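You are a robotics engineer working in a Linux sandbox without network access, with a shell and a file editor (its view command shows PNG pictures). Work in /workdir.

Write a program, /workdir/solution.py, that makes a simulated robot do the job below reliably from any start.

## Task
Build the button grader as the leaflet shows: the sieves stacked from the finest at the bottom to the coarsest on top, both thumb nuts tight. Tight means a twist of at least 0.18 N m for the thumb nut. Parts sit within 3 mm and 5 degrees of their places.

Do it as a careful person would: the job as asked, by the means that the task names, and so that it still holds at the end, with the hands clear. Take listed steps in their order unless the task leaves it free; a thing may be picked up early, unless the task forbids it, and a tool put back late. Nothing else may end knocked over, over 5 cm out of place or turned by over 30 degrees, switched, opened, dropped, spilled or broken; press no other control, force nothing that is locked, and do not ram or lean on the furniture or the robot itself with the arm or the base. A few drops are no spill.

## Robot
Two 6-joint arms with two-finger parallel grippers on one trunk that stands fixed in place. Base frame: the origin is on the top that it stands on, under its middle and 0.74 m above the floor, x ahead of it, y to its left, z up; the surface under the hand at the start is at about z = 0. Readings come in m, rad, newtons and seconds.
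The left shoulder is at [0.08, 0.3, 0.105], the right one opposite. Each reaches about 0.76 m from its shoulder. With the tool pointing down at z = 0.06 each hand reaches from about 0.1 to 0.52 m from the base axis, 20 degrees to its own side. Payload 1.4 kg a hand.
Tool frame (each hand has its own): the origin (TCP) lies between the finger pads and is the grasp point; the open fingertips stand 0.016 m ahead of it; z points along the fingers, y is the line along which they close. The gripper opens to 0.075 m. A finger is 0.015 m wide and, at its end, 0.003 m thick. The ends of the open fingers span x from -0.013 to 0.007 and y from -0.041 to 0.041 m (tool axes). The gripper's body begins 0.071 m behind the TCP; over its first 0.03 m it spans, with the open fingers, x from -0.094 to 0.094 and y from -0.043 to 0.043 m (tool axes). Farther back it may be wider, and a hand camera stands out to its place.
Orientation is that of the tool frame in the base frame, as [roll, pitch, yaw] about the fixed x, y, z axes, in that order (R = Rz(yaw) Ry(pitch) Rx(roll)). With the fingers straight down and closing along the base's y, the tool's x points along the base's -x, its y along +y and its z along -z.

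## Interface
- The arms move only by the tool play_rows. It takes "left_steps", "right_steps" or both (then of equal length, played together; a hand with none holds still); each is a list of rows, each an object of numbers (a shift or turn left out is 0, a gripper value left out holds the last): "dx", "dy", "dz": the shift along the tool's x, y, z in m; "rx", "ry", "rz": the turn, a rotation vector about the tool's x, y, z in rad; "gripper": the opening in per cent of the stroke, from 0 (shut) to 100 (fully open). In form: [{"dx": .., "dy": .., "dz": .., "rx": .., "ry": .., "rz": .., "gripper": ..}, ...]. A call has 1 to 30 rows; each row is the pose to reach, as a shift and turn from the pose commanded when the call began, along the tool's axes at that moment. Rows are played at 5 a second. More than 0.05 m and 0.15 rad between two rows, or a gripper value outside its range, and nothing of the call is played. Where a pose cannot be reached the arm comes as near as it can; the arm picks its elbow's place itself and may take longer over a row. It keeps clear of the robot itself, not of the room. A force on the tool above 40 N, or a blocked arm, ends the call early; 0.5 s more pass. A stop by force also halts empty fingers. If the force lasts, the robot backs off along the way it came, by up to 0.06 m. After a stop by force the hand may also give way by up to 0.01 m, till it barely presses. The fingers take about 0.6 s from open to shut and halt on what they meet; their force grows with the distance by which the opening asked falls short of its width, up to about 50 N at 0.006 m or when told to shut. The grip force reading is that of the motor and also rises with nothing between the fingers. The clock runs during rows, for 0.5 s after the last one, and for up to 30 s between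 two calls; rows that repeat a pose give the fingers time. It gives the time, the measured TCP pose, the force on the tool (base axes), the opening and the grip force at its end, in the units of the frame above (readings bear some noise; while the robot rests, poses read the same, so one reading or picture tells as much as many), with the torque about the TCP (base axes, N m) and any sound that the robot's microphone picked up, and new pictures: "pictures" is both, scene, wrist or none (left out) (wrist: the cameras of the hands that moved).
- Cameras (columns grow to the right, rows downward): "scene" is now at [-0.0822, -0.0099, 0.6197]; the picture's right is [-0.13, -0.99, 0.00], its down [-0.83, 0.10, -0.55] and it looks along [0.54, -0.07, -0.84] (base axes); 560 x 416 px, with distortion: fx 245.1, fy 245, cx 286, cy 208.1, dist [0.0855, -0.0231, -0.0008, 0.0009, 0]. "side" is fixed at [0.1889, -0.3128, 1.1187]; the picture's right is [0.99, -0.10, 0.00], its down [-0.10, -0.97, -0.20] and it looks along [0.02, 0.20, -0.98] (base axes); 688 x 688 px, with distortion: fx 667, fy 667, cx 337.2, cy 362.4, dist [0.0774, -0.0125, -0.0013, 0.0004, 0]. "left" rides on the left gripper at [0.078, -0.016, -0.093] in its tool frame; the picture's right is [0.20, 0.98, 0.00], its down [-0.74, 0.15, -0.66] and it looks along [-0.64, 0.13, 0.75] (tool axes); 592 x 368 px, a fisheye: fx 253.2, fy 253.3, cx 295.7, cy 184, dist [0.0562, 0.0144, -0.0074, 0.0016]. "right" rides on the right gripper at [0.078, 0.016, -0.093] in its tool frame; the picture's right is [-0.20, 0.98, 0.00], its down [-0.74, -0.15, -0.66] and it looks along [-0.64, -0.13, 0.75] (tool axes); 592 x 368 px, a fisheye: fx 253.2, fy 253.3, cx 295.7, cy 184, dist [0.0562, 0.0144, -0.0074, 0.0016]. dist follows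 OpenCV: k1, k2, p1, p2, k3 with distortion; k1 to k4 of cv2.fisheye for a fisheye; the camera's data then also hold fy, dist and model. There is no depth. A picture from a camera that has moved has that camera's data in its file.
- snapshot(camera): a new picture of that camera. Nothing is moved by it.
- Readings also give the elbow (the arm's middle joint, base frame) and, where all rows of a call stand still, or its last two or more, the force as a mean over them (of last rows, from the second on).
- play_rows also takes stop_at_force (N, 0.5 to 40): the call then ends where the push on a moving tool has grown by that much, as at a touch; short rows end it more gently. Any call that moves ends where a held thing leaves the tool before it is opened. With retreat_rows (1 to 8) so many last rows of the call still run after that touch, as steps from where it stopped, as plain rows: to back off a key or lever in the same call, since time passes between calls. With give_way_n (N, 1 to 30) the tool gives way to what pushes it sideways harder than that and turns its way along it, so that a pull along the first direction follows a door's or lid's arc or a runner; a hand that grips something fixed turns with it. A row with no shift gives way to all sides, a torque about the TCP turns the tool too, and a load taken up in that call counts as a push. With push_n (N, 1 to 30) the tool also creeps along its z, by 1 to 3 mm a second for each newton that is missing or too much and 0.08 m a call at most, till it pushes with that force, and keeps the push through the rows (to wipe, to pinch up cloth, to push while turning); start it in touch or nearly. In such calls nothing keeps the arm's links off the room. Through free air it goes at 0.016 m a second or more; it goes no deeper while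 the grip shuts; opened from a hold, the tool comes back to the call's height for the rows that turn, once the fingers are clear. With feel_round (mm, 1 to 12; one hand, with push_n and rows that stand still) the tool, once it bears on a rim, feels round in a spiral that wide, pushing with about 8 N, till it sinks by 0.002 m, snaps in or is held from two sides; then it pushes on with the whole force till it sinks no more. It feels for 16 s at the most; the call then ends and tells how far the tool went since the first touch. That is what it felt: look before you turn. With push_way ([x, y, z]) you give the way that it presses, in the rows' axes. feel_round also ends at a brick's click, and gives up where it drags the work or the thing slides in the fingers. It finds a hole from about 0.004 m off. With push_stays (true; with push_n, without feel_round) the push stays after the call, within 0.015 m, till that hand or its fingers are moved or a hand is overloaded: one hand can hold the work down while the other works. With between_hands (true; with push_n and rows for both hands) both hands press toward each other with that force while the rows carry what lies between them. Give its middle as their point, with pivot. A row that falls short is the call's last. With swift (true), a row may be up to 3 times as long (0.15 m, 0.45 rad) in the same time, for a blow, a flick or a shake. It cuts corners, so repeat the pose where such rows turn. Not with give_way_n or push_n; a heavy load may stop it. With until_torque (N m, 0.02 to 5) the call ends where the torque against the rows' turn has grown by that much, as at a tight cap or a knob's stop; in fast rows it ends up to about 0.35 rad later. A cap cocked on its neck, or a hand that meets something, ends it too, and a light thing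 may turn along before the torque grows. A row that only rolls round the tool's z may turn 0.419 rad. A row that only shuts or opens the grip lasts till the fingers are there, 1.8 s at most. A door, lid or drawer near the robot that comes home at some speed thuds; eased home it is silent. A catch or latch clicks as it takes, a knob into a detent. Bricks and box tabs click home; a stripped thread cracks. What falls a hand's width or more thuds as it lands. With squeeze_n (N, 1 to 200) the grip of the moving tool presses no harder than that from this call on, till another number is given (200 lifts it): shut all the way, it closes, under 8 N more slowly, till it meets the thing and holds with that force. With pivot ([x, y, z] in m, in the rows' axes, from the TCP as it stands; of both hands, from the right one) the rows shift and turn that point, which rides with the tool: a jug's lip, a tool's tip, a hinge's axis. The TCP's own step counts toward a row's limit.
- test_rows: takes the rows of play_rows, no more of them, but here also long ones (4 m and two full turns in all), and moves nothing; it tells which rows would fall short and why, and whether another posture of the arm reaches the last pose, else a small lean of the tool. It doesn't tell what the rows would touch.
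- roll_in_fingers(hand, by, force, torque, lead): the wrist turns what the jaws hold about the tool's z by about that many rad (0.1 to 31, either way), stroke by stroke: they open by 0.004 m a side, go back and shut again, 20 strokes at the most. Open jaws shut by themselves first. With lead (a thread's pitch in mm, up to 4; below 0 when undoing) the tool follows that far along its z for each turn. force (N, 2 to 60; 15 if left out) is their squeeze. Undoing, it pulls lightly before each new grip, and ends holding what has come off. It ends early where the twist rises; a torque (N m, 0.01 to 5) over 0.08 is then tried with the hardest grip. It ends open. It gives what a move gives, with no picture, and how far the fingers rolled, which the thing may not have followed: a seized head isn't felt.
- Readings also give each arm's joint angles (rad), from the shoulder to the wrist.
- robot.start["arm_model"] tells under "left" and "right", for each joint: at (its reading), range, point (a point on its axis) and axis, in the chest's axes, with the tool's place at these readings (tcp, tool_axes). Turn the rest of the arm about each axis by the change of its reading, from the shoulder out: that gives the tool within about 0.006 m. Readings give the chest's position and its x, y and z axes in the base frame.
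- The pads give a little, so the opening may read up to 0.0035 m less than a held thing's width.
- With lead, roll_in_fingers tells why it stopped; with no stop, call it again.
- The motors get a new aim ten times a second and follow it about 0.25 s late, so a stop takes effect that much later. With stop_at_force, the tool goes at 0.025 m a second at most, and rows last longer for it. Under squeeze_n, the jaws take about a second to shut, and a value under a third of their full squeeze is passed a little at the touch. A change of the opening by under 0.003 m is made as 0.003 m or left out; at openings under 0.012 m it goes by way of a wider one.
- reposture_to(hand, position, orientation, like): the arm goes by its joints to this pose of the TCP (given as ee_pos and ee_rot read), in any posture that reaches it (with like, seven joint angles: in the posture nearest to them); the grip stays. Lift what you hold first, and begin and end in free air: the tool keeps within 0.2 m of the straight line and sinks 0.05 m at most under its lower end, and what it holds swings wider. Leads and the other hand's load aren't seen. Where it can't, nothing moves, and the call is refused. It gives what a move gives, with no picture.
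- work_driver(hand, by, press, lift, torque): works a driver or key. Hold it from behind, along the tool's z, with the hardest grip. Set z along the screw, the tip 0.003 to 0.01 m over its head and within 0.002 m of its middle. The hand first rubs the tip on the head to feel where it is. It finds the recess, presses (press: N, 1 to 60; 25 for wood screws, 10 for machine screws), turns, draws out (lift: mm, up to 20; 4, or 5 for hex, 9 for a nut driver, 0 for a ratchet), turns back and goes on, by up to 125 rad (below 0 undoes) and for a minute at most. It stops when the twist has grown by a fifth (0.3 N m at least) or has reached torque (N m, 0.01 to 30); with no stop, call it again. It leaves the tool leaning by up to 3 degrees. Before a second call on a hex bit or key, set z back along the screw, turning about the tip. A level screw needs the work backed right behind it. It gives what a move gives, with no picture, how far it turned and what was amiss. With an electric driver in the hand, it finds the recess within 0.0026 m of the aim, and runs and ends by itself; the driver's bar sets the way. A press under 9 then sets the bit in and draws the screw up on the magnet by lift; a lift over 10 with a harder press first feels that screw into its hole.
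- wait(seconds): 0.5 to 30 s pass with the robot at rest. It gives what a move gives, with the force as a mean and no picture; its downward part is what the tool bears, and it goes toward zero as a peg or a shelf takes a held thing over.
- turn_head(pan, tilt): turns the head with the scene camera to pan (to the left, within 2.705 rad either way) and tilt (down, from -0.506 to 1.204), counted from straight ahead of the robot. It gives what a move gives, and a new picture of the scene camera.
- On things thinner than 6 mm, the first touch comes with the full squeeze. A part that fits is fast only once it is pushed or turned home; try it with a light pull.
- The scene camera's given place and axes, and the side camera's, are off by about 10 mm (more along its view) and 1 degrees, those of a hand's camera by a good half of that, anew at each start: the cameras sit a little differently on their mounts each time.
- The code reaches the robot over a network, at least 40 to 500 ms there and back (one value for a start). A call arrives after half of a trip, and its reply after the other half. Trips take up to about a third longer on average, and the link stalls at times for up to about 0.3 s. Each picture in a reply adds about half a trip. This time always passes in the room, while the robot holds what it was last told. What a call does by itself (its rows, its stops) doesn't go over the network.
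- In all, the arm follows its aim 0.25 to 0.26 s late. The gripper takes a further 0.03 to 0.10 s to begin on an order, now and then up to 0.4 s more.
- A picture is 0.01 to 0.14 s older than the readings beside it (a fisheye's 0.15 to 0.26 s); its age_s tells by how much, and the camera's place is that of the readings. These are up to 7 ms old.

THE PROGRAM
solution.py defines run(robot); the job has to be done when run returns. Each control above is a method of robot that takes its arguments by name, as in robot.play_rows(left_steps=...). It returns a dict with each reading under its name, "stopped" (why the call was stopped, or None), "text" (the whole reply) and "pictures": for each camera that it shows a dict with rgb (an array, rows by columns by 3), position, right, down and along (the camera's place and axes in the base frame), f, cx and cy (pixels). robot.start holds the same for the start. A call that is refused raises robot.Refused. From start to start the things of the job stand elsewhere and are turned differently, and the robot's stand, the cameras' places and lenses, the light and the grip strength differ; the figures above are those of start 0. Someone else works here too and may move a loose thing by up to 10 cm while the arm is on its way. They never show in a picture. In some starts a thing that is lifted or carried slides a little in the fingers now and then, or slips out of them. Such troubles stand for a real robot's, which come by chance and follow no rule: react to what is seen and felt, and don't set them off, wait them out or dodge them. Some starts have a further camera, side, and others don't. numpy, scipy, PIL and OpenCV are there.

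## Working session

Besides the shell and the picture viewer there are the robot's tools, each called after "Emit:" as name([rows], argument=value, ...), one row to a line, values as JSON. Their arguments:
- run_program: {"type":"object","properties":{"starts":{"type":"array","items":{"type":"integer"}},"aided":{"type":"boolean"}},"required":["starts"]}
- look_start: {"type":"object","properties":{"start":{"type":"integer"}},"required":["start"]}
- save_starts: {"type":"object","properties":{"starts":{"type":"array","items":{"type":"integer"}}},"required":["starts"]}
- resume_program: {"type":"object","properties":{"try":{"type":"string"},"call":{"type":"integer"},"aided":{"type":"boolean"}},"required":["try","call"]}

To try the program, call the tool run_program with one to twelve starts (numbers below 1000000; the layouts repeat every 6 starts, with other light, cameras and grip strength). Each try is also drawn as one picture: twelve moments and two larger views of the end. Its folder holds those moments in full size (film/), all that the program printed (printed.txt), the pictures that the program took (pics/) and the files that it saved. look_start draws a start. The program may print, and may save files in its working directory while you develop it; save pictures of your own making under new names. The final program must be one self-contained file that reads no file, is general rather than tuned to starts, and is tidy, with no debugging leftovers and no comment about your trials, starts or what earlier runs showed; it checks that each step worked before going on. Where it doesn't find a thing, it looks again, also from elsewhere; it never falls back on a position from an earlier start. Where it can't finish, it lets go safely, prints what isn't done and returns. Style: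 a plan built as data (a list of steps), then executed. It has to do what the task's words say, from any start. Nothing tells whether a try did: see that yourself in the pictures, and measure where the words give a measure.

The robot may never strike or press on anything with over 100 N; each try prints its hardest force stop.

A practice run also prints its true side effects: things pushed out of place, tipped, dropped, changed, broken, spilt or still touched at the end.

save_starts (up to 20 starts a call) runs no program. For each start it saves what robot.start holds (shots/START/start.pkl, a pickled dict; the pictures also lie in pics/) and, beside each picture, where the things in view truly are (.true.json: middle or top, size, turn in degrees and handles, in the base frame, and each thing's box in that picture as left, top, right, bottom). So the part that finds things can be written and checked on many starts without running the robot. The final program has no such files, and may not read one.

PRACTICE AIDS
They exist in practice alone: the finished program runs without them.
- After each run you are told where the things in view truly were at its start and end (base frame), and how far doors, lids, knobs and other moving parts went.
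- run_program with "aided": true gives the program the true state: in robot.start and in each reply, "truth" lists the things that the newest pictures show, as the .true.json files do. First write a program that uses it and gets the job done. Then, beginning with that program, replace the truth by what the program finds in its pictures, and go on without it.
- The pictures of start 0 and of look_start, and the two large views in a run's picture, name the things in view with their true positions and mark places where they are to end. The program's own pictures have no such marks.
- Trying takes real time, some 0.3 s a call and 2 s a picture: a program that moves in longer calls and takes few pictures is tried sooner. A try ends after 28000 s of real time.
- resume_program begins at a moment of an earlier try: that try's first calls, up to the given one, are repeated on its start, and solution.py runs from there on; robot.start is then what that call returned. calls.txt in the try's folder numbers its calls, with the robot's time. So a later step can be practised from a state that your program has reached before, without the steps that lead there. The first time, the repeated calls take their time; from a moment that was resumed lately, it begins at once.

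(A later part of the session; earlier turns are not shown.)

```bash
cd /workdir && sed -n 1,290p src/e_scene.py
```

```text
# ---------------------------------------------------------------- where everything is

STATES = 6 * 21
FOUND = 0.45
STARTS = np.random.default_rng(0).normal(size=(100, 9))
OFFSET_SPREAD = np.array([1.0, 2.0, 3.0, 3.0, 2.5, 2.5]) * DEG
PLAY_SPREAD = np.array([0.22, 0.25, 0.35, 0.4, 0.35, 0.4]) * DEG
LOOSENESS = np.array([0.11, 0.03, 0.03, 0.09, 0.16, 0.12]) * DEG
TABLE_FROM, TABLE_TO, CELL, REACH = np.array([0.0, -0.72]), np.array([0.7, 0.72]), 2 * MM, 0.62


class Filter:
    """A Kalman filter whose state is handed out in blocks of six."""

    def __init__(self):
        self.x, self.P, self.used = np.zeros(STATES), np.zeros((STATES, STATES)), 0

    def allot(self, deviations):
        at = slice(self.used, self.used + 6)
        self.used += 6
        self.loosen(at, deviations)
        return at

    def saved(self):
        return self.x.copy(), self.P.copy()

    def restore(self, saved):
        self.x[:], self.P[:] = saved

    def loosen(self, at, deviations):
        self.P[at, at] += np.diag(np.square(deviations))

    def fade(self, at, kept, deviations):
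        self.x[at] *= kept
        self.P[at] *= np.reshape(kept, (-1, 1))
        self.P[:, at] *= kept
        self.loosen(at, deviations * np.sqrt(1 - np.square(kept)))

    def whiten(self, slopes):
        """How slopes @ state, and the whole state, follow from six independent unknowns of deviation 1."""
        shared = self.P @ slopes.T
        variances, axes = np.linalg.eigh(slopes @ shared)
        deviations = np.sqrt(np.maximum(variances, 1e-12))
        return axes * deviations, shared @ axes / deviations


class Ground:
    pose = np.eye(4)
    slopes = np.zeros((6, STATES))


class Hand:
    """The true place of an arm's tool: its readings, a constant offset of each joint, and a play that comes and goes."""

    def __init__(self, estimate, arm):
        self.arm = arm
        self.offset, self.play = estimate.allot(OFFSET_SPREAD), estimate.allot(PLAY_SPREAD)
        arm.offset, arm.play = estimate.x[self.offset], estimate.x[self.play]

    @property
    def pose(self):
        return self.arm.tool

    @property
    def slopes(self):
        T, J = (a[0] for a in self.arm.chain.jacobian(self.arm.joints))
        slopes = np.zeros((6, STATES))
        slopes[:, self.offset] = slopes[:, self.play] = adjoint(pose(T[:3, 3])) @ J
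        return slopes


class Frame:
    """A pose that is estimated relative to a parent."""

    def __init__(self, estimate):
        self.estimate, self.at = estimate, estimate.allot(np.zeros(6))
        self.parent, self.nominal = None, np.eye(4)

    @property
    def local(self):
        return self.nominal @ twist(self.estimate.x[self.at])

    @property
    def pose(self):
        return self.parent.pose @ self.local

    @property
    def slopes(self):
        slopes = self.parent.slopes.copy()
        slopes[:, self.at] += adjoint(self.pose)
        return slopes

    @property
    def doubt(self):
        return np.sqrt(np.diag(self.estimate.P[self.at, self.at])[:3].max())

    def put(self, parent, local, deviations):
        self.parent, self.nominal = parent, local
        self.estimate.fade(self.at, np.zeros(6), deviations)

    def loosen(self, deviations):
        self.estimate.loosen(self.at, deviations)

    def hang_on(self, parent, yaw=0.0):
        """Stay in place, with axes turned by yaw, but ride with another parent from now on."""
        T, change = self.pose @ flat(0, 0, 0, yaw), np.eye(STATES)
        change[self.at] = adjoint(inverse(T)) @ (self.slopes - parent.slopes)
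        self.estimate.P = change @ self.estimate.P @ change.T
        self.estimate.x[self.at] = 0
        self.parent, self.nominal = parent, inverse(parent.pose) @ T

    def expect(self, local, deviations):
        """Take it as known that the pose is near this one."""
        shared = self.estimate.P[:, self.at]
        gain = shared @ np.linalg.inv(shared[self.at] + np.diag(np.square(deviations)))
        self.estimate.x += gain @ twist_of(inverse(self.local) @ local)
        self.estimate.P -= gain @ shared.T


class Camera(Frame):
    def __init__(self, estimate):
        super().__init__(estimate)
        self.cast = np.zeros(2, np.float32)


class Thing(Frame):
    def __init__(self, estimate, name, shape):
        super().__init__(estimate)
        self.name, self.shape, self.known = name, shape, False

    @property
    def propped(self):
        """Whether it lies on something else than the table."""
        return abs(self.pose[2, 3]) > 1.5 * MM


class Fingers:
    """The edges of a hand's own fingers, by which its camera is calibrated."""

    EDGES = np.array([[[[6.6, -2.8, 15.3], [7.0, -7.5, -11.6]], [[7.0, -7.5, -11.6], [7.1, -25.5, -54.0]],
                       [[7.1, -25.5, -54.0], [6.1, -25.8, -61.1]], [[-4.2, 0.7, 16.1], [-52.8, -2.5, -38.4]]],
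                      [[[7.0, 3.5, 12.3], [7.4, 7.4, -11.9]], [[7.4, 7.4, -11.9], [7.0, 23.3, -49.1]],
                       [[7.0, 23.3, -49.1], [5.8, 24.2, -68.5]], [[-4.1, -0.5, 15.2], [-52.5, 2.4, -38.6]]]]) * MM
    HULLS = [np.array([[7, 0, 16], [7, 3, 16], [-4, 0, 16], [-4, 3, 16], [7, 7.5, -12], [7, 0, -12], [-30, 0, -12],
                       [-30, 7.5, -12]]) * MM,
             np.array([[7, 7.5, -12], [7, 0, -12], [-30, 0, -12], [7, 26, -54], [7, 26, -71], [7, 0, -71], [-53, 0, -38],
                       [-95, 0, -56], [-60, 0, -71], [-50, 26, -60]]) * MM]
    PLATE = np.array([[7, -62, -65], [7, 62, -65], [7, -62, -95], [7, 62, -95], [-60, -62, -65], [-60, 62, -65]]) * MM
    ORIGIN = np.array([-1.4, 0, 0]) * MM

    def __init__(self, hand):
        self.hand, self.shape = hand, self

    @property
    def pose(self):
        return self.hand.pose

    @property
    def slopes(self):
        return self.hand.slopes

    def outline(self, eye):
        arm, rows = self.hand.arm, []
        for way, edges in zip((-1, 1), self.EDGES):
            for (a, b), count, out in zip(edges, (8, 14, 4, 14), (way, way, way, -way)):
                rows += [[p + (0, way * arm.opening / 2, 0), (b - a) / count, (0, out, 0)]
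                         for p in between(0.85 * a + 0.15 * b, 0.15 * a + 0.85 * b, count)]
        rows = np.array(rows) * (1, arm.side, 1)
        return rows[:, 0] + self.ORIGIN, rows[:, 1], rows[:, 2], np.tile(np.r_[COLOURS["finger"], FINGER], (len(rows), 1))

    def hulls(self):
        aside = (0, self.hand.arm.opening / 2, 0)
        return [self.PLATE] + [(hull + self.ORIGIN + aside) * (1, way, 1) for hull in self.HULLS for way in (-1, 1)]


class Stack:
    """The base and the parts on it as one rigid thing, for a first loose fit."""

    solids, radius, height = (), BASE.radius, BASE.height

    def __init__(self, base, parts):
        self.base, self.parts, self.shape = base, parts, self

    @property
    def pose(self):
        return self.base.pose

    @property
    def slopes(self):
        return self.base.slopes

    def outline(self, eye):
        found = [np.hstack(self.base.shape.outline(eye))]
        for part in self.parts:
            T = part.local
            points, steps, outs, marks = part.shape.outline(apply(inverse(T), eye))
            found.append(np.c_[apply(T, points), steps @ T[:3, :3].T, outs @ T[:3, :3].T, marks])
        return np.split(np.vstack(found), [3, 6, 9], axis=1)


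class Trace:
    """The part of a thing's outline that a view should show."""

    def __init__(self, view, thing, others):
        T, C = thing.pose, view.camera.pose
        points, steps, outs, marks = thing.shape.outline(apply(inverse(T), C[:3, 3]))
        points = apply(T, points)
        pixels, slopes = view.lens.slopes(apply(inverse(C), points))
        slopes = slopes @ C[:3, :3].T
        along, out = (np.einsum("nkj,nj->nk", slopes, v @ T[:3, :3].T) for v in (steps, outs))
        normals = unit(along[:, ::-1] * (1, -1))
        normals *= np.sign((normals * out).sum(1, keepdims=True))
        push = np.einsum("nk,nkj->nj", normals, slopes)
        sharp = (marks[:, 7] != CREASE) | (norm(push) * MM > 0.8)
        keep = sharp & view.shows(pixels) & ~hidden(C[:3, 3], points, others)
        self.pixels, self.normals, self.marks = pixels[keep], normals[keep], marks[keep]
        self.rows = np.hstack([push, np.cross(points, push)])[keep]
        self.weights = (np.minimum(1.0, norm(along) / 4) * np.where(points[:, 2] < 1.5 * MM, 0.15, 1.0))[keep]
        self.share = keep.sum() / sharp.sum()
        self.slopes = thing.slopes - view.camera.slopes


def consensus(rows, guess, spots, worth, weights, reach):
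    """From several starts, the unknowns that put rows @ unknowns on the best of the spots round a guess.

    Gives them, their covariance, and the share of the rows that have found an edge."""
    share, spots, eye = weights / weights.sum(), spots + guess[:, None], np.eye(rows.shape[1])
    weights = weights / 0.35 ** 2
    scatter = np.linalg.cholesky(np.linalg.inv(eye + rows.T @ (share[:, None] * rows) * (4.0 / reach) ** 2))
    unknowns = np.linalg.solve(eye + rows.T @ (weights[:, None] * rows), rows.T @ (weights * guess))
    unknowns = unknowns + np.vstack([0 * eye[0], STARTS[:int(8 * max(0, reach - 3))] @ scatter.T])
    for width in np.geomspace(max(0.8, reach / 4), 0.8, 6):
        misses = spots - (unknowns @ rows.T)[..., None]
        fits = worth / (1 + (misses / width) ** 2)
        nearest = fits.argmax(2)[..., None]
        fit, miss = (np.take_along_axis(a, nearest, 2)[..., 0] for a in (fits, misses))
        pulls = weights * np.sqrt(fit) / (1 + (miss / width) ** 2) * (0.8 / width) ** 2
        certainty = eye + np.einsum("kn,ni->kin", pulls, rows) @ rows
        step = np.linalg.solve(certainty, ((pulls * miss) @ rows - unknowns)[..., None])[..., 0]
        unknowns = unknowns + step
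    best = np.argmax(60 * fit @ share - 0.5 * (unknowns ** 2).sum(1))
    return unknowns[best], np.linalg.inv(certainty[best]), ((fit[best] > 0) & (np.abs(miss[best]) < 1.2)) @ share


def hidden(eye, points, things):
    blocked = np.zeros(len(points), bool)
    for thing in things:
        T = inverse(thing.pose)
        blocked |= thing.shape.blocks(apply(T, eye), apply(T, points))
    return blocked


class Scene:
    """Keeps the cameras' calibration and the parts' poses, and fits them to the outlines in pictures."""

    def __init__(self, arms):
        self.estimate = Filter()
        self.hands = {name: Hand(self.estimate, arm) for name, arm in arms.items()}
        self.cameras = {name: Camera(self.estimate) for name in HANDS + ("scene",)}
        for name, hand in self.hands.items():
            self.cameras[name].put(hand, hand.arm.mount, spread(6, 10, 0.7, 0.7))
        shapes = {"base": BASE, **SIEVES, "bar": BAR, "lid": LID, "pan": PAN,
                  "left nut": NUT, "right nut": NUT, "left washer": WASHER, "right washer": WASHER}
        self.things = {name: Thing(self.estimate, name, shape) for name, shape in shapes.items()}
        self.base = self.things["base"]

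    def moved(self, arm, travel):
        play = self.hands[arm.name].play
        self.estimate.fade(play, np.exp(-travel / (20 * DEG)), PLAY_SPREAD)
        self.estimate.loosen(play, np.minimum(0.5 * travel, LOOSENESS))

    def sort_pairs(self):
        """Name the two washers and the two nuts by the sides on which they lie."""
        for kind in ("washer", "nut"):
            names = [f"{side} {kind}" for side in HANDS]
            pair = sorted(map(self.things.get, names), key=lambda t: (self.base.pose - t.pose)[1, 3] if t.known else 0.0)
            for name, thing in zip(names, pair):
                self.things[name], thing.name = thing, name

    def known(self):
        return [thing for thing in self.things.values() if thing.known]

    def placed(self):
        return [thing for thing in self.things.values() if thing.parent is not None]

    def view(self, name, picture):
        camera = self.cameras[name]
        if name == "scene":
            axes = np.column_stack([picture[k] for k in ("right", "down", "along")])
            given = pose(picture["position"], nearest_rotation(axes))
```

```bash
cd /workdir && sed -n 290,540p src/e_scene.py; sed -n 294,305p src/g_work.py
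```

```text
            given = pose(picture["position"], nearest_rotation(axes))
            if camera.parent is None or not np.allclose(given, camera.nominal, atol=MM):
                camera.put(Ground, given, spread(8, 14, 0.9, 0.9))
        view = View(picture, camera)
        for other, hand in self.hands.items():
            centres, radii = balls(hand.arm, hand.arm.joints, hand.arm.opening)
            hulls = [apply(inverse(camera.pose) @ hand.pose, hull) for hull in Fingers(hand).hulls()]
            coarse = np.ones(len(radii), bool)
            if other == name or hand.arm.held and name in HANDS and unit(np.vstack(hulls))[:, 2].min() > 0.2:
                coarse[ARM_BALLS.stop:None if other == name else -len(GRIPPER_BALLS)] = False
                for hull in hulls:
                    view.cover_hull(hull, 3 if other == name else 2)
            view.cover_balls(centres[0, coarse], radii[coarse] + 4 * MM)
        view.expose()
        return view

    def in_front(self, view, thing):
        """The other things that may hide some of this one."""
        eye = view.camera.pose[:3, 3]

        def cone(t):
            middle = apply(t.pose, UP * t.shape.height / 2) - eye
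            size = np.hypot(t.shape.radius, t.shape.height / 2)
            return unit(middle), np.arcsin(size / norm(middle)) if size < norm(middle) else np.pi

        way, width = cone(thing)
        return [t for t in self.known() if t is not thing and np.arccos(np.clip(cone(t)[0] @ way, -1, 1)) < width + cone(t)[1]]

    def best_shift(self, view, trace, radius):
        step = max(1.5, radius / 9)
        shifts = step * np.mgrid[-9:10, -9:10].reshape(2, -1).T
        shifts = shifts[norm(shifts) <= radius]
        some = slice(None, None, 1 + len(trace.pixels) // 70)
        pixels = trace.pixels[some] + shifts[:, None]
        contrast = view.contrast(pixels, trace.normals[some], trace.marks[some], max(1.5, 0.7 * step))
        score = (contrast * view.shows(pixels)) @ trace.weights[some]
        return shifts[np.argmax(score * (1 - 0.2 * (norm(shifts) / radius) ** 2))]

    def align(self, view, thing, others, reaches, shift=np.zeros(2)):
        """Fit the state to a thing's edges; gives the share of them that is there, and the change of the covariance.

        The fit allows for blur, and takes no distance from the size of a small part in the camera's own hand."""
        x, arm = self.estimate.x, view.camera.parent.arm if view.camera.parent is not Ground else None
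        prior, sight = x.copy(), np.zeros(3)
        if arm and thing is arm.held and thing.shape.radius < 0.02:
            sight = apply(thing.pose, UP * thing.shape.height / 2) - view.camera.pose[:3, 3]
        for reach in reaches:
            trace = Trace(view, thing, others)
            if len(trace.pixels) < 8:
                return 0.0, 0.0
            root, effect = self.estimate.whiten(trace.slopes)
            spots, worth = view.edges(trace.pixels + shift, trace.normals, trace.marks, reach)
            guess, shift = trace.rows @ trace.slopes @ (x - prior) + trace.normals @ shift, np.zeros(2)
            blurs = 0.3 * np.stack([trace.marks[:, 7] != CREASE, trace.marks[:, 7] == CREASE, trace.rows[:, :3] @ sight / 2], 1)
            weights = trace.weights * min(1.0, (1.0 if isinstance(thing, Stack) else 16.0) / trace.weights.sum())
            unknowns, doubt, support = consensus(np.c_[trace.rows @ root, blurs], guess, spots, worth, weights, reach)
            x[:] = prior + effect @ unknowns[:6]
        return support, effect @ (np.eye(6) - doubt[:6, :6]) @ effect.T

    def resemblance(self, view, thing, others):
        """How well the faces of a thing have their colours, at the worst."""
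        T, eye, worst = thing.pose, view.camera.pose[:3, 3], 1.0
        for solid in thing.shape.solids:
            points = apply(T, solid.face)
            pixels = view.pixels(points)
            seen = view.shows(pixels) & ~hidden(eye, points, others + [thing])
            if seen.mean() > 0.4 and solid.top < 0.1 and unit(eye - points[0]) @ T[:3, 2] > thing.shape.sheen:
                worst = min(worst, view.likeness(sample(view.rgb, pixels[seen]), solid.tint).mean())
        return worst

    def has_its_floor(self, view, thing):
        """The pan and the white sieve differ in little but the mesh."""
        if thing.shape not in (PAN, SIEVES["white sieve"]):
            return True
        points = apply(thing.pose, np.vstack([circle(r * MM, 6 * MM, r) for r in (15, 25, 35)]))
        pixels = view.pixels(points)
        seen = view.shows(pixels) & ~hidden(view.camera.pose[:3, 3], points, self.in_front(view, thing) + [thing])
        steps = np.diff(np.log(sample(view.rgb, pixels).sum(-1) + 10))[seen[1:] & seen[:-1]]
        return len(steps) > 15 and (steps.std() < 0.09) == (thing.shape is PAN)

    def match(self, view, thing, widest=60.0):
        """Look for a thing where it should be; gives a score from 0 to 1, or None if the view cannot show it."""
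        others = self.in_front(view, thing)
        trace = Trace(view, thing, others)
        if trace.weights.sum() < 3.5 or len(trace.pixels) < 10:
            return None
        scatter = trace.rows @ trace.slopes
        radius = min(widest, 2 + 3.5 * np.sqrt(((scatter @ self.estimate.P) * scatter).sum(1).mean()))
        prior, reach = self.estimate.x.copy(), min(radius, 4 + np.ptp(trace.pixels, axis=0).max() / 16, 16.0)
        support, change = self.align(view, thing, others, [reach, 3.0, 2.0], self.best_shift(view, trace, radius))
        score = support * min(1.0, 2.5 * self.resemblance(view, thing, others))
        if score > FOUND:
            self.estimate.P -= change
        else:
            self.estimate.x[:] = prior
        return score if score > FOUND or trace.share > 0.5 else None

    def match_base(self, view):
        """Like match, led by the parts on the base; a poor fit is tried again with more play in the camera's hand."""
        steady = [thing for thing in self.known() if thing.parent is self.base and thing.doubt < 1.5 * MM]
        hand, before, best = view.camera.parent, self.estimate.saved(), (-1.0, None, None)
        ample = hand is not Ground and Trace(view, self.base, self.in_front(view, self.base)).weights.sum() > 20
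        for play in (0, 2, 3) if ample else (0,):
            self.estimate.restore(before)
            if play:
                self.estimate.loosen(hand.play, play * PLAY_SPREAD)
            if steady:
                self.match(view, Stack(self.base, steady))
            score = self.match(view, self.base)
            best = max(best, (max(score or 0.0, FOUND) - 0.03 * play, score, self.estimate.saved()), key=lambda b: b[0])
            if best[0] > 0.7:
                break
        self.estimate.restore(best[2])
        return best[1]

    def built(self):
        """The base, what is on it, and what the hands hold."""
        return [thing for thing in self.known() if thing is self.base or thing.parent is not Ground]

    def observe(self, view, things):
        """Fit those of the things that a view shows; gives their scores."""
        scores = {thing: self.match_base(view) if thing is self.base else self.match(view, thing) for thing in things}
        return {thing: score for thing, score in scores.items() if score is not None}

    def inspect(self, view, search):
        """Fit all that a view shows, and seek the loose things that are gone from their places, or all that are lost."""
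        scores, eye = self.observe(view, self.known()), view.camera.pose[:3, 3]
        gone = [thing for thing, score in scores.items()
                if score < 0.25 and thing not in self.built() and unit(eye - thing.pose[:3, 3])[2] > 0.5]
        for thing in gone:
            self.lose(thing)
        for thing in self.things.values():
            if not thing.known and (search or thing in gone):
                scores[thing] = self.search(view, thing, search)
        return scores

    def drift(self):
        """Allow for what may have shifted since the last look."""
        for thing in self.known():
            if thing is self.base:
                thing.loosen(spread(0.15, 0.0, 0.0, 0.05))
            elif thing.parent is Ground:
                thing.loosen(spread(0.3, 0.0, 0.0, 0.2 * bool(thing.shape.period)))

    def lose(self, thing):
        """Mark a thing as to be sought; till it is found, the place where it would come to rest counts as taken."""
        place, thing.known = flat(*thing.pose[:2, 3], 0.0, yaw_of(thing.pose)), False
        heights = np.arange(0.0, thing.pose[2, 3] + 10 * MM, 2 * MM)
        column = apply(place, thing.shape.corners * (1, 1, 0)) + heights[:, None, None] * UP
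        gaps = [t.shape.distance(apply(inverse(t.pose), column)).min(1) for t in self.known() if t.parent is not thing]
        rest = heights[np.min(gaps + [1 + heights], axis=0) < MM].max(initial=0.0)
        thing.put(Ground, raised(place, rest), np.zeros(6))

    def calibrate(self, name, picture):
        """Fit a hand camera's mount to the fingers, seen against a plain background."""
        view, prior = View(picture, self.cameras[name]), self.estimate.x.copy()
        view.expose()
        support, change = self.align(view, Fingers(self.hands[name]), [], [36.0, 28.0, 20.0, 12.0, 8.0, 5.0, 3.0, 2.0])
        if support > 0.7:
            self.estimate.P -= change
        else:
            self.estimate.x[:] = prior
        return support

    def plan_view(self, view, height):
        """The picture as seen from above at a height, and the cells of it that nothing known takes up."""
        grid = grid_of(*(np.arange(a, b, CELL) for a, b in zip(TABLE_FROM, TABLE_TO)), height)
        pixels, eye = view.pixels(grid), view.camera.pose[:3, 3]
        free = view.clear.copy()
        for thing in self.known():
            for solid in thing.shape.solids:
                hull = np.clip(view.pixels(apply(thing.pose, solid.creases[::3, 0])), -4000, 4000)
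                cv2.fillConvexPoly(free, cv2.convexHull(np.round(hull).astype(np.int32)), 0)
        usable = (norm(grid[..., :2] - eye[:2]) < 2.5 * (eye[2] - height)) & (norm(grid[..., :2]) > 0.08)
        off = np.array([grid[..., :2] - hand.arm.chain.foot for hand in self.hands.values()])
        usable &= (np.abs(off) > (0.05, 0.115)).any(-1).all(0) & (norm(off).min(0) < REACH)
        return grid, sample(view.rgb, pixels), (sample(free, np.round(pixels)) > 0) & usable

    def balance(self, view):
        """Take a camera's colour cast from the table top."""
        _, rgb, free = self.plan_view(view, 0.0)
        off = hue_of(rgb[free]) - TABLE_HUE
        off = off[norm(off) < 0.045]
        if len(off) > 2000:
            view.camera.cast = np.median(off, axis=0).astype(np.float32)

    def candidates(self, view, shape, count=3):
        solid = shape.solids[0]
        grid, rgb, free = self.plan_view(view, solid.top)
        likeness = (view.likeness(rgb, solid.tint) * free).astype(np.float32)
        reach = int(shape.radius / CELL) + 10
        around = grid_of(*[np.arange(-reach, reach + 1) * CELL] * 2, solid.top - HAIR)
        yaws, scores = np.arange(0, shape.period + 1e-3, 7.5 * DEG), []
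        for yaw in yaws:
            distance = solid.distance(apply(flat(0, 0, 0, -yaw), around))
            face, halo = distance < 0.5 * MM, (distance > 6 * MM) & (distance < 16 * MM)
            pattern = face / face.sum() - 0.8 * halo / halo.sum()
            scores.append(cv2.filter2D(likeness, -1, pattern, borderType=cv2.BORDER_CONSTANT))
        border = (distance > 4 * MM) & (norm(around[..., :2]) > shape.solids[0].face[:, 0].max() * (not shape.period))
        table, seen = (cv2.filter2D(layer.astype(np.float32), -1, border / border.sum(), borderType=cv2.BORDER_CONSTANT)
                       for layer in (view.likeness(rgb, COLOURS["table"]) * free, free))
        score, found = np.max(scores, axis=0) * (table > 0.35 * seen + 0.08), []
        while len(found) < count and score.max() > 0.12:
            at = np.unravel_index(score.argmax(), score.shape)
            found.append(flat(*grid[at][:2], 0.0, yaws[np.argmax([s[at] for s in scores])]))
            score[norm(grid - grid[at]) < 0.02] = 0
        return found

    def askew(self, thing):
        """Poses in which a lost thing may have come to lie on other things."""
        (x, y, z), yaw = thing.pose[:3, 3], yaw_of(thing.pose)
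        leans = [0 * UP] if thing.shape.radius < 0.02 else [0 * UP, *circle(14 * DEG, 0.0, 6), *circle(28 * DEG, 0.0, 10)]
        poses = [pose((x, y, max(PLATE_TOP * MM, thing.shape.radius * norm(lean))), turn(lean)) for lean in leans]
        poses += [pose((x, y, z), turn(lean)) for lean in leans if z > 25 * MM]
        return [T @ flat(0, 0, 0, yaw) for T in poses]

    def has_room(self, thing):
        """Whether a thing keeps out of the table and of the other things."""
        points = apply(thing.pose, thing.shape.corners)
        gaps = [t.shape.distance(apply(inverse(t.pose), points)) for t in self.known()]
        return points[:, 2].min() > -8 * MM and all((gap < 0).mean() < 0.25 for gap in gaps)

    def try_out(self, view, thing, guesses, vague, widest, share):
        """Put a thing at the best of the guesses that show at least a share of it and fit well; gives its score, or 0."""
        before = self.estimate.saved()
        best = (0.6, thing.parent, thing.nominal, before)
        for guess in guesses:
            thing.put(Ground, guess, vague)
            score = self.match(view, thing, widest) or 0.0
            trace = Trace(view, thing, self.in_front(view, thing))
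            if score > FOUND and trace.share > share and self.has_its_floor(view, thing) and self.has_room(thing):
                chance = 1.4 / max(4.0, trace.weights.sum())
                best = max(best, (score - chance, Ground, guess, self.estimate.saved()), key=lambda b: b[0])
            self.estimate.restore(before)
        score, thing.parent, thing.nominal, state = best
        self.estimate.restore(state)
        thing.known = state is not before
        return score * thing.known

    def search(self, view, thing, thorough):
        """Look for a thing all over the table, and from close by also askew where it was lost; gives its score, or 0."""
        turned = bool(thing.shape.period)
        score = self.try_out(view, thing, self.candidates(view, thing.shape), spread(25, 0.1, 0.1, 6 * turned), 8.0, 0.0)
        if thorough and not score and thing.parent and thing is not self.base:
            away = view.camera.pose[:3, 3] - thing.pose[:3, 3]
            if norm(away) < min(0.3, 4 * away[2]):
                return self.try_out(view, thing, self.askew(thing), spread(20, 10, 7, 15 * turned), 60.0, 0.4)
        return score

            if close(miss, 2 * within + spread(2.0, 2.0, 0.0, 1.0)):
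                self.body.settle(arm, target, 0.8 * within, 2, spot)
            else:
                self.carry(arm, goal())
        raise Trouble(f"the {arm.held.name} cannot be lined up with its place")

    def fetch(self, arm, place):
        """Bring the held part by a clear way to a place over the base, and see that the base still stands under it."""
        for _ in range(3):
            self.go(arm, self.base.pose @ place @ inverse(arm.held.local))
            before = self.base.pose
            if not any(score > FOUND for thing, score in self.watch(arm).items() if thing is not arm.held):
```

```bash
cd /workdir && cat src/c_shapes.py src/d_view.py src/h_plan.py
```

```text
# ---------------------------------------------------------------- the parts

# Hue at a blurred border, full hue, spread of the hue, least and greatest brightness relative to the picture's.
COLOURS = {name: np.array(values, np.float32) for name, values in {
    "yellow": (0.025, -0.12, 0.09, -0.32, 0.04, 0.2, 3.0),
    "green": (-0.13, -0.055, -0.30, -0.22, 0.04, 0.1, 2.0),
    "white": (-0.02, 0.022, 0.0, 0.0, 0.018, 0.65, 5.0),
    "blue": (-0.08, 0.16, -0.12, 0.40, 0.035, 0.1, 2.0),
    "orange": (0.11, -0.04, 0.30, -0.17, 0.04, 0.2, 3.0),
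    "red": (0.13, 0.03, 0.50, 0.02, 0.04, 0.1, 2.0),
    "grey": (-0.035, 0.038, -0.015, 0.015, 0.013, 0.35, 2.0),
    "steel": (-0.03, 0.035, 0.0, 0.0, 0.022, 0.4, 5.0),
    "black": (-0.04, 0.05, 0.0, 0.0, 0.035, 0.01, 0.35),
    "glossy": (-0.04, 0.05, 0.0, 0.0, 0.035, 0.01, 0.65),
    "finger": (-0.02, 0.02, 0.0, 0.0, 0.06, 0.01, 0.6),
    "moss": (-0.08, 0.01, -0.11, -0.04, 0.022, 0.2, 0.8),
    "table": (-0.045, 0.055, -0.065, 0.08, 0.02, 0.35, 1.8),
    "wood": (0.04, -0.06, 0.12, -0.14, 0.028, 0.3, 2.0),
    "brass": (0.025, -0.11, 0.10, -0.30, 0.04, 0.15, 3.0)}.items()}
HAIR = 0.2 * MM
# Kinds of edge: where a colour ends, where a top face meets a darker wall, and the outline of a finger.
BORDER, CREASE, FINGER = range(3)


class Tube:
    """An upright cylinder, hollow if it has an inner radius; sizes in mm."""

    def __init__(self, tint, radius, bottom, top, inner=0.0, x=0.0, crisp=False):
        self.tint, self.crisp = COLOURS[tint], crisp
        self.radius, self.inner, self.bottom, self.top = radius * MM, inner * MM, bottom * MM, top * MM
        self.centre = np.array([x * MM, 0, 0])
        rows = []
        for r, way in ((self.radius, 1), (self.inner, -1))[:2 if inner else 1]:
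            out = circle(1.0, 0.0, int(np.clip(r / MM * 2, 16, 80)))
            for z, up in ((self.bottom, -1), (self.top, 1)):
                rows.append(np.stack([self.centre + r * out + z * UP, way * out, 0 * out + up * UP,
                                      np.cross(UP, out) * 2 * np.pi * r / len(out)], 1))
        self.creases = np.vstack(rows)
        rings = [(radius + inner) / 2] if inner else [0.3 * radius, 0.7 * radius]
        self.face = self.centre + np.vstack([circle(r * MM, self.top, 16) for r in rings])

    def flanks(self, eye):
        away = eye - self.centre
        count = int(2 + (self.top - self.bottom) / (4 * MM))
        step = (self.top - self.bottom) / count
        angles = np.arctan2(away[1], away[0]) + np.array([-1, 1]) * np.arccos(min(1.0, self.radius / norm(away[:2])))
        out = np.repeat(np.stack([np.cos(angles), np.sin(angles), np.zeros(2)], 1), count, 0)
        heights = np.tile(self.bottom + step * (np.arange(count) + 0.5), 2)
        return np.stack([self.centre + self.radius * out + np.outer(heights, UP), out, out, 0 * out + step * UP], 1)

    def blocks(self, eye, points):
        ray = points - eye + 1e-9
        a, b = (self.bottom + HAIR - eye[2]) / ray[:, 2], (self.top - HAIR - eye[2]) / ray[:, 2]
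        enter, leave = np.maximum(np.minimum(a, b), 0), np.minimum(np.maximum(a, b), 1)
        start, ray = (eye - self.centre)[:2], ray[:, :2]
        nearest = np.clip(-(ray @ start) / (ray * ray).sum(1), enter, np.maximum(enter, leave))
        least, first, last = (norm(start + t[:, None] * ray) for t in (nearest, enter, leave))
        return (enter < leave) & (least < self.radius - HAIR) & (np.maximum(first, last) > self.inner + HAIR * bool(self.inner))

    def distance(self, points):
        r = norm((points - self.centre)[..., :2])
        side = np.maximum(r - self.radius, self.inner - r if self.inner else -1.0)
        up = np.maximum(points[..., 2] - self.top, self.bottom - points[..., 2])
        return np.hypot(np.maximum(side, 0), np.maximum(up, 0)) + np.minimum(np.maximum(side, up), 0)


class Slab:
    """A level box about the part's axis; sizes in mm."""

    def __init__(self, tint, length, width, bottom, top):
        self.tint, self.crisp = COLOURS[tint], True
        self.top = top * MM
        self.centre = np.array([0, 0, (bottom + top) / 2]) * MM
        self.half = np.array([length, width, top - bottom]) * MM / 2
        rows = []
        for along, a, b in (np.roll(np.eye(3), k, 0) for k in range(3)):
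            count = int(2 + self.half @ along / (2.5 * MM))
            spots = np.outer((2 * np.arange(count) + 1) / count - 1, along)
            for i, j in itertools.product((-1, 1), repeat=2):
                rows.append(np.stack([self.centre + (spots + i * a + j * b) * self.half, 0 * spots + i * a, 0 * spots + j * b,
                                      0 * spots + along * self.half * 2 / count], 1))
        self.creases = np.vstack(rows)
        self.face = self.centre + self.half * grid_of(np.linspace(-0.9, 0.9, 12), (-0.6, 0, 0.6), 1.0).reshape(-1, 3)

    def flanks(self, eye):
        return np.zeros((0, 4, 3))

    def blocks(self, eye, points):
        ray = points - eye + 1e-9
        a, b = (self.centre - self.half + HAIR - eye) / ray, (self.centre + self.half - HAIR - eye) / ray
        return np.maximum(np.minimum(a, b).max(1), 0) < np.minimum(np.maximum(a, b).min(1), 1)

    def distance(self, points):
        beyond = np.abs(points - self.centre) - self.half
        return norm(np.maximum(beyond, 0)) + np.minimum(beyond.max(-1), 0)


class Shape:
    """A part as solids above its underside; the first solid is the one that it is sought by.

    A top face that is seen at a slope flatter than sheen mirrors the room and has no colour of its own."""

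    def __init__(self, *solids, period=0.0, sheen=0.0):
        self.solids = solids
        self.period, self.sheen = period, sheen
        self.corners = np.vstack([s.creases[::3, 0] for s in solids])
        self.height = self.corners[:, 2].max()
        self.radius = norm(self.corners[:, :2]).max()

    def blocks(self, eye, points):
        return np.any([s.blocks(eye, points) for s in self.solids], axis=0)

    def distance(self, points):
        return np.min([s.distance(points) for s in self.solids], axis=0)

    def outline(self, eye):
        """The edges that an eye sees: points, steps along, ways out of the lit side, colours, and kinds."""
        found = []
        for solid in self.solids:
            rows = np.vstack([solid.creases, solid.flanks(eye)])
            facing = np.einsum("nkj,nj->nk", rows[:, 1:3], unit(eye - rows[:, 0]))
            border = (facing.prod(1) < 0) | (np.arange(len(rows)) >= len(solid.creases))
            lit = (rows[:, 1:3, 2] * facing > 0.1).any(1) & (rows[:, 1:3, 2].max(1) > 0)
            chosen = (border | lit & (facing.min(1) > 0.1)) & ((rows[:, 2, 2] <= 0) | (np.abs(facing[:, 1]) >= self.sheen))
            rows, border, lit = rows[chosen], border[chosen], lit[chosen]
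            points, steps, normals = rows[:, 0], rows[:, 3], rows[:, 1] + rows[:, 2]
            out = unit(np.cross(steps, points - eye))
            out *= np.sign((out * (normals - np.outer(2.0 * ~border, UP))).sum(1, keepdims=True))
            past = eye + 4 * (points - eye + 0.005 * out * norm(points - eye)[:, None])
            alike = np.any([other.blocks(eye, past) for other in self.solids if other.tint is solid.tint], axis=0)
            kinds = np.where(border & ~alike, BORDER, CREASE)
            keep = ~self.blocks(eye, points) & ((kinds == BORDER) | lit & solid.crisp)
            found.append(np.c_[points, steps, out, np.tile(solid.tint, (len(points), 1)), kinds][keep])
        return np.split(np.vstack(found), [3, 6, 9], axis=1)


POST_X, PLATE_TOP, SHOULDER, STUD_TOP, SPIGOT = 86.0, 8.0, 202.0, 237.0, 6.0
FINE_TO_COARSE = ("yellow", "green", "white", "blue", "orange", "red")

BASE = Shape(Slab("moss", 214.2, 127.6, 0, 8.3), Tube("moss", 54.6, 4, 13.5, inner=52.1, crisp=True),
             *(Tube("steel", 7.0, 0, SHOULDER, x=x) for x in (-POST_X, POST_X)),
             *(Tube("steel", 3.8, SHOULDER, STUD_TOP - 0.5, x=x) for x in (-POST_X, POST_X)), period=np.pi)
PAN = Shape(Tube("grey", 49.8, 0.5, 25.2, inner=47.1, crisp=True), Tube("grey", 47.1, 0.5, 3), Tube("grey", 10, 0.5, 3))
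LID = Shape(Tube("grey", 49.8, 7, 9, crisp=True), Tube("grey", 45.7, 0, 7), Tube("glossy", 11.9, 9, 27.2))
BAR = Shape(Slab("wood", 207.6, 27.3, 0, 13.9), period=np.pi)
WASHER = Shape(Tube("black", 11.4, 0.2, 9.6, crisp=True))
NUT = Shape(Tube("brass", 15.75, 0.6, 16.9), sheen=0.33)
SIEVES = {f"{tint} sieve": Shape(Tube(tint, 49.8, 5.9, 29.5, inner=46.8, crisp=True), Tube(tint, 45.8, 0, 6, inner=42.9))
          for tint in FINE_TO_COARSE}


# ---------------------------------------------------------------- pictures

TABLE_HUE = np.array([-0.056, 0.068])
EDGE_BIAS = np.array([0.1, -0.35, 0.0])


class Lens:
    def __init__(self, picture):
        self.focal = np.array([picture["f"], picture.get("fy", picture["f"])])
        self.centre = np.array([picture["cx"], picture["cy"]])
        self.k = np.array(picture.get("dist", np.zeros(5)), float)
        self.fisheye = picture.get("model") == "fisheye"

    def project(self, points):
        x, y, z, k = points[..., 0], points[..., 1], points[..., 2], self.k
        if self.fisheye:
            r = np.hypot(x, y) + 1e-12
            angle = np.minimum(np.arctan2(r, z), 1.7)
            s = angle * angle
            scale = angle * (1 + s * (k[0] + s * (k[1] + s * (k[2] + s * k[3])))) / r
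            return np.stack([x * scale, y * scale], -1) * self.focal + self.centre
        x, y = x / np.maximum(z, MM), y / np.maximum(z, MM)
        s = np.minimum(x * x + y * y, 3.0)
        scale = 1 + s * (k[0] + s * (k[1] + s * k[4]))
        return np.stack([x * scale + 2 * k[2] * x * y + k[3] * (s + 2 * x * x),
                         y * scale + 2 * k[3] * x * y + k[2] * (s + 2 * y * y)], -1) * self.focal + self.centre

    def slopes(self, points):
        """Pixels, and their change with the points."""
        pixels = self.project(points)
        return pixels, np.stack([(self.project(points + 1e-6 * e) - pixels) / 1e-6 for e in np.eye(3)], -1)


def sample(image, pixels):
    grid = pixels.reshape(len(pixels), -1, 2).astype(np.float32)
    found = cv2.remap(image, grid[..., 0], grid[..., 1], cv2.INTER_LINEAR, borderMode=cv2.BORDER_REPLICATE)
    return found.reshape(pixels.shape[:-1] + image.shape[2:])


def hue_of(rgb):
    return (rgb[..., ::2] - rgb[..., 1:2]) / (rgb.sum(-1, keepdims=True) + 30)


class View:
    """One picture, with the pixels marked that the robot itself does not cover."""

    def __init__(self, picture, camera):
        self.camera = camera
        self.lens = Lens(picture)
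        self.rgb = cv2.GaussianBlur(picture["rgb"].astype(np.float32), (0, 0), 0.7)
        self.clear = np.zeros(self.rgb.shape[:2], np.uint8)
        self.clear[3:-3, 3:-3] = 1
        if self.lens.fisheye:
            self.clear &= cv2.circle(0 * self.clear, tuple(map(int, self.lens.centre)), int(1.14 * self.lens.focal[0]), 1, -1)
        self.level = 1.0

    def expose(self):
        self.level = float(np.median(self.rgb.sum(-1)[self.clear > 0])) if self.clear.any() else 1.0

    def pixels(self, points):
        return self.lens.project(apply(inverse(self.camera.pose), points))

    def shows(self, pixels):
        return sample(self.clear, np.round(pixels)) > 0

    def cover_hull(self, points, margin):
        """Strike out the outline of points given in the camera's own frame."""
        blend = np.linspace(0, 1, 5)[:, None, None, None]
        pixels = self.lens.project((points[:, None] * blend + points[None] * (1 - blend)).reshape(-1, 3))
        hull = cv2.convexHull(np.round(pixels).astype(np.int32))
        cv2.fillConvexPoly(self.clear, hull, 0)
        cv2.polylines(self.clear, [hull], True, 0, 2 * margin)

    def cover_balls(self, centres, radii):
        local = apply(inverse(self.camera.pose), centres)
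        for point, radius in zip(local, radii):
            if point[2] > 0.3 * norm(point):
                across = unit(np.cross(point, [0.1, 1.0, 0.0]))
                rim = circle(1.1 * radius, 0.0, 8)[:, :2] @ np.array([across, np.cross(unit(point), across)])
                hull = cv2.convexHull(np.clip(np.round(self.lens.project(point + rim)), -4000, 4000).astype(np.int32))
                cv2.fillConvexPoly(self.clear, hull, 0)

    def likeness(self, rgb, tint):
        """From 0 to 1: how much pixels look like a colour."""
        off, span = hue_of(rgb) - self.camera.cast - tint[..., :2], tint[..., 2:4] - tint[..., :2]
        off = off - span * np.clip((off * span).sum(-1) / (span * span).sum(-1), 0, 1)[..., None]
        level = (rgb.sum(-1) + 1) / self.level
        beyond = np.log(level / np.clip(level, tint[..., 5], tint[..., 6]))
        return np.exp(-0.5 * ((off * off).sum(-1) / tint[..., 4] ** 2 + (beyond / 0.2) ** 2))

    def strength(self, inside, outside, marks):
        """The step from pixels inside an edge to those outside it, and from 0 to 1 how well their colours suit the edge."""
        crease = marks[..., 7] == CREASE
        step = np.where(crease, np.maximum((inside - outside).sum(-1), 0) / np.sqrt(3), norm(inside - outside))
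        return step, self.likeness(inside, marks) * (1 - 0.5 * ~crease * self.likeness(outside, marks))

    def contrast(self, pixels, normals, marks, gap):
        """From 0 to 1: how much pixels look like an edge."""
        inside, outside = sample(self.rgb, pixels - gap * normals), sample(self.rgb, pixels + gap * normals)
        step, suit = self.strength(inside, outside, marks)
        return suit * step / (step + 0.015 * (inside.sum(-1) + outside.sum(-1) + 60))

    def edges(self, pixels, normals, marks, reach):
        """The four likeliest edges on each normal: how far out they lie, and their worth from 0 to 1."""
        offsets = np.arange(-reach - 2.0, reach + 2.1, 0.5)
        line = pixels[:, None] + offsets[:, None] * normals[:, None]
        sideways = normals[:, None, ::-1] * (1, -1)
        rgb = sum(sample(self.rgb, line + k * sideways) for k in (-1, 0, 1)) / 3
        slope = self.strength(rgb[:, :-4], rgb[:, 4:], marks[:, None])[0] / self.level
        suit = self.strength(rgb[:, :-6], rgb[:, 6:], marks[:, None])[1]
        before, here, after = slope[:, :-2], slope[:, 1:-1], slope[:, 2:]
        worth = (here >= np.maximum(before, after)) * (here > 0.014) * np.sqrt(suit) * here / (here + 0.03)
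        finer = np.clip(0.25 * (before - after) / np.minimum(before - 2 * here + after, -1e-6), -0.5, 0.5)
        spots = offsets[3:-3] + finer + EDGE_BIAS[marks[:, 7:].astype(int)]
        best = np.argsort(-worth, axis=1)[:, :4]
        return np.take_along_axis(spots, best, 1), np.take_along_axis(worth * (worth > 0.1), best, 1)


# ---------------------------------------------------------------- the plan

TRIES = 7
STUDS = {"left": POST_X, "right": -POST_X}
NUT_SEATS = {side: Seat(226, 8, sweep=60, x=x) for side, x in STUDS.items()}
PLAN = [
    *((f"calibrate the {side} camera", Worker.calibrate, side) for side in HANDS),
    ("find the parts", Worker.survey),
    ("set the pan into the ring", Worker.install, "pan", Seat(8.7, 4), Worker.nest),
    *((f"stack the {sieve}", Worker.install, sieve, Seat(28.7 + 24 * k, SPIGOT, 45.7, 5), Worker.nest)
      for k, sieve in enumerate(SIEVES)),
    ("put the lid on", Worker.install, "lid", Seat(172.7, SPIGOT, 45.7, 5), Worker.nest),
    ("put the bar over the studs", Worker.install, "bar", Seat(SHOULDER, STUD_TOP - SHOULDER), Worker.slip_on),
    *((f"put the {side} washer on", Worker.install, f"{side} washer", Seat(216, STUD_TOP - 216, x=x), Worker.slip_on)
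      for side, x in STUDS.items()),
    *((f"start the {side} nut", Worker.install, f"{side} nut", seat, Worker.start_nut) for side, seat in NUT_SEATS.items()),
    *((f"tighten the {side} nut", Worker.tighten, f"{side} nut", seat) for side, seat in NUT_SEATS.items()),
    ("take the hands clear", Worker.retire),
]


def attempt(worker, what, action, *arguments):
    """Carry out one step, with fresh tries where it goes wrong; tells whether it is done."""
    for worker.failures in range(TRIES):
        try:
            if worker.failures:
                worker.recover()
            action(worker, *arguments)
            return True
        except (Trouble, worker.robot.Refused) as trouble:
            print(f"Trying to {what}: {trouble}.")
    return False


def execute(worker, plan):
    for done, step in enumerate(plan):
        if not attempt(worker, *step):
            attempt(worker, "let go safely", Worker.retire)
            print("Not done: " + "; ".join(what for what, *_ in plan[done:]) + ".")
            return
    print("The grader is built.")


def run(robot):
    execute(Worker(robot), PLAN)
```

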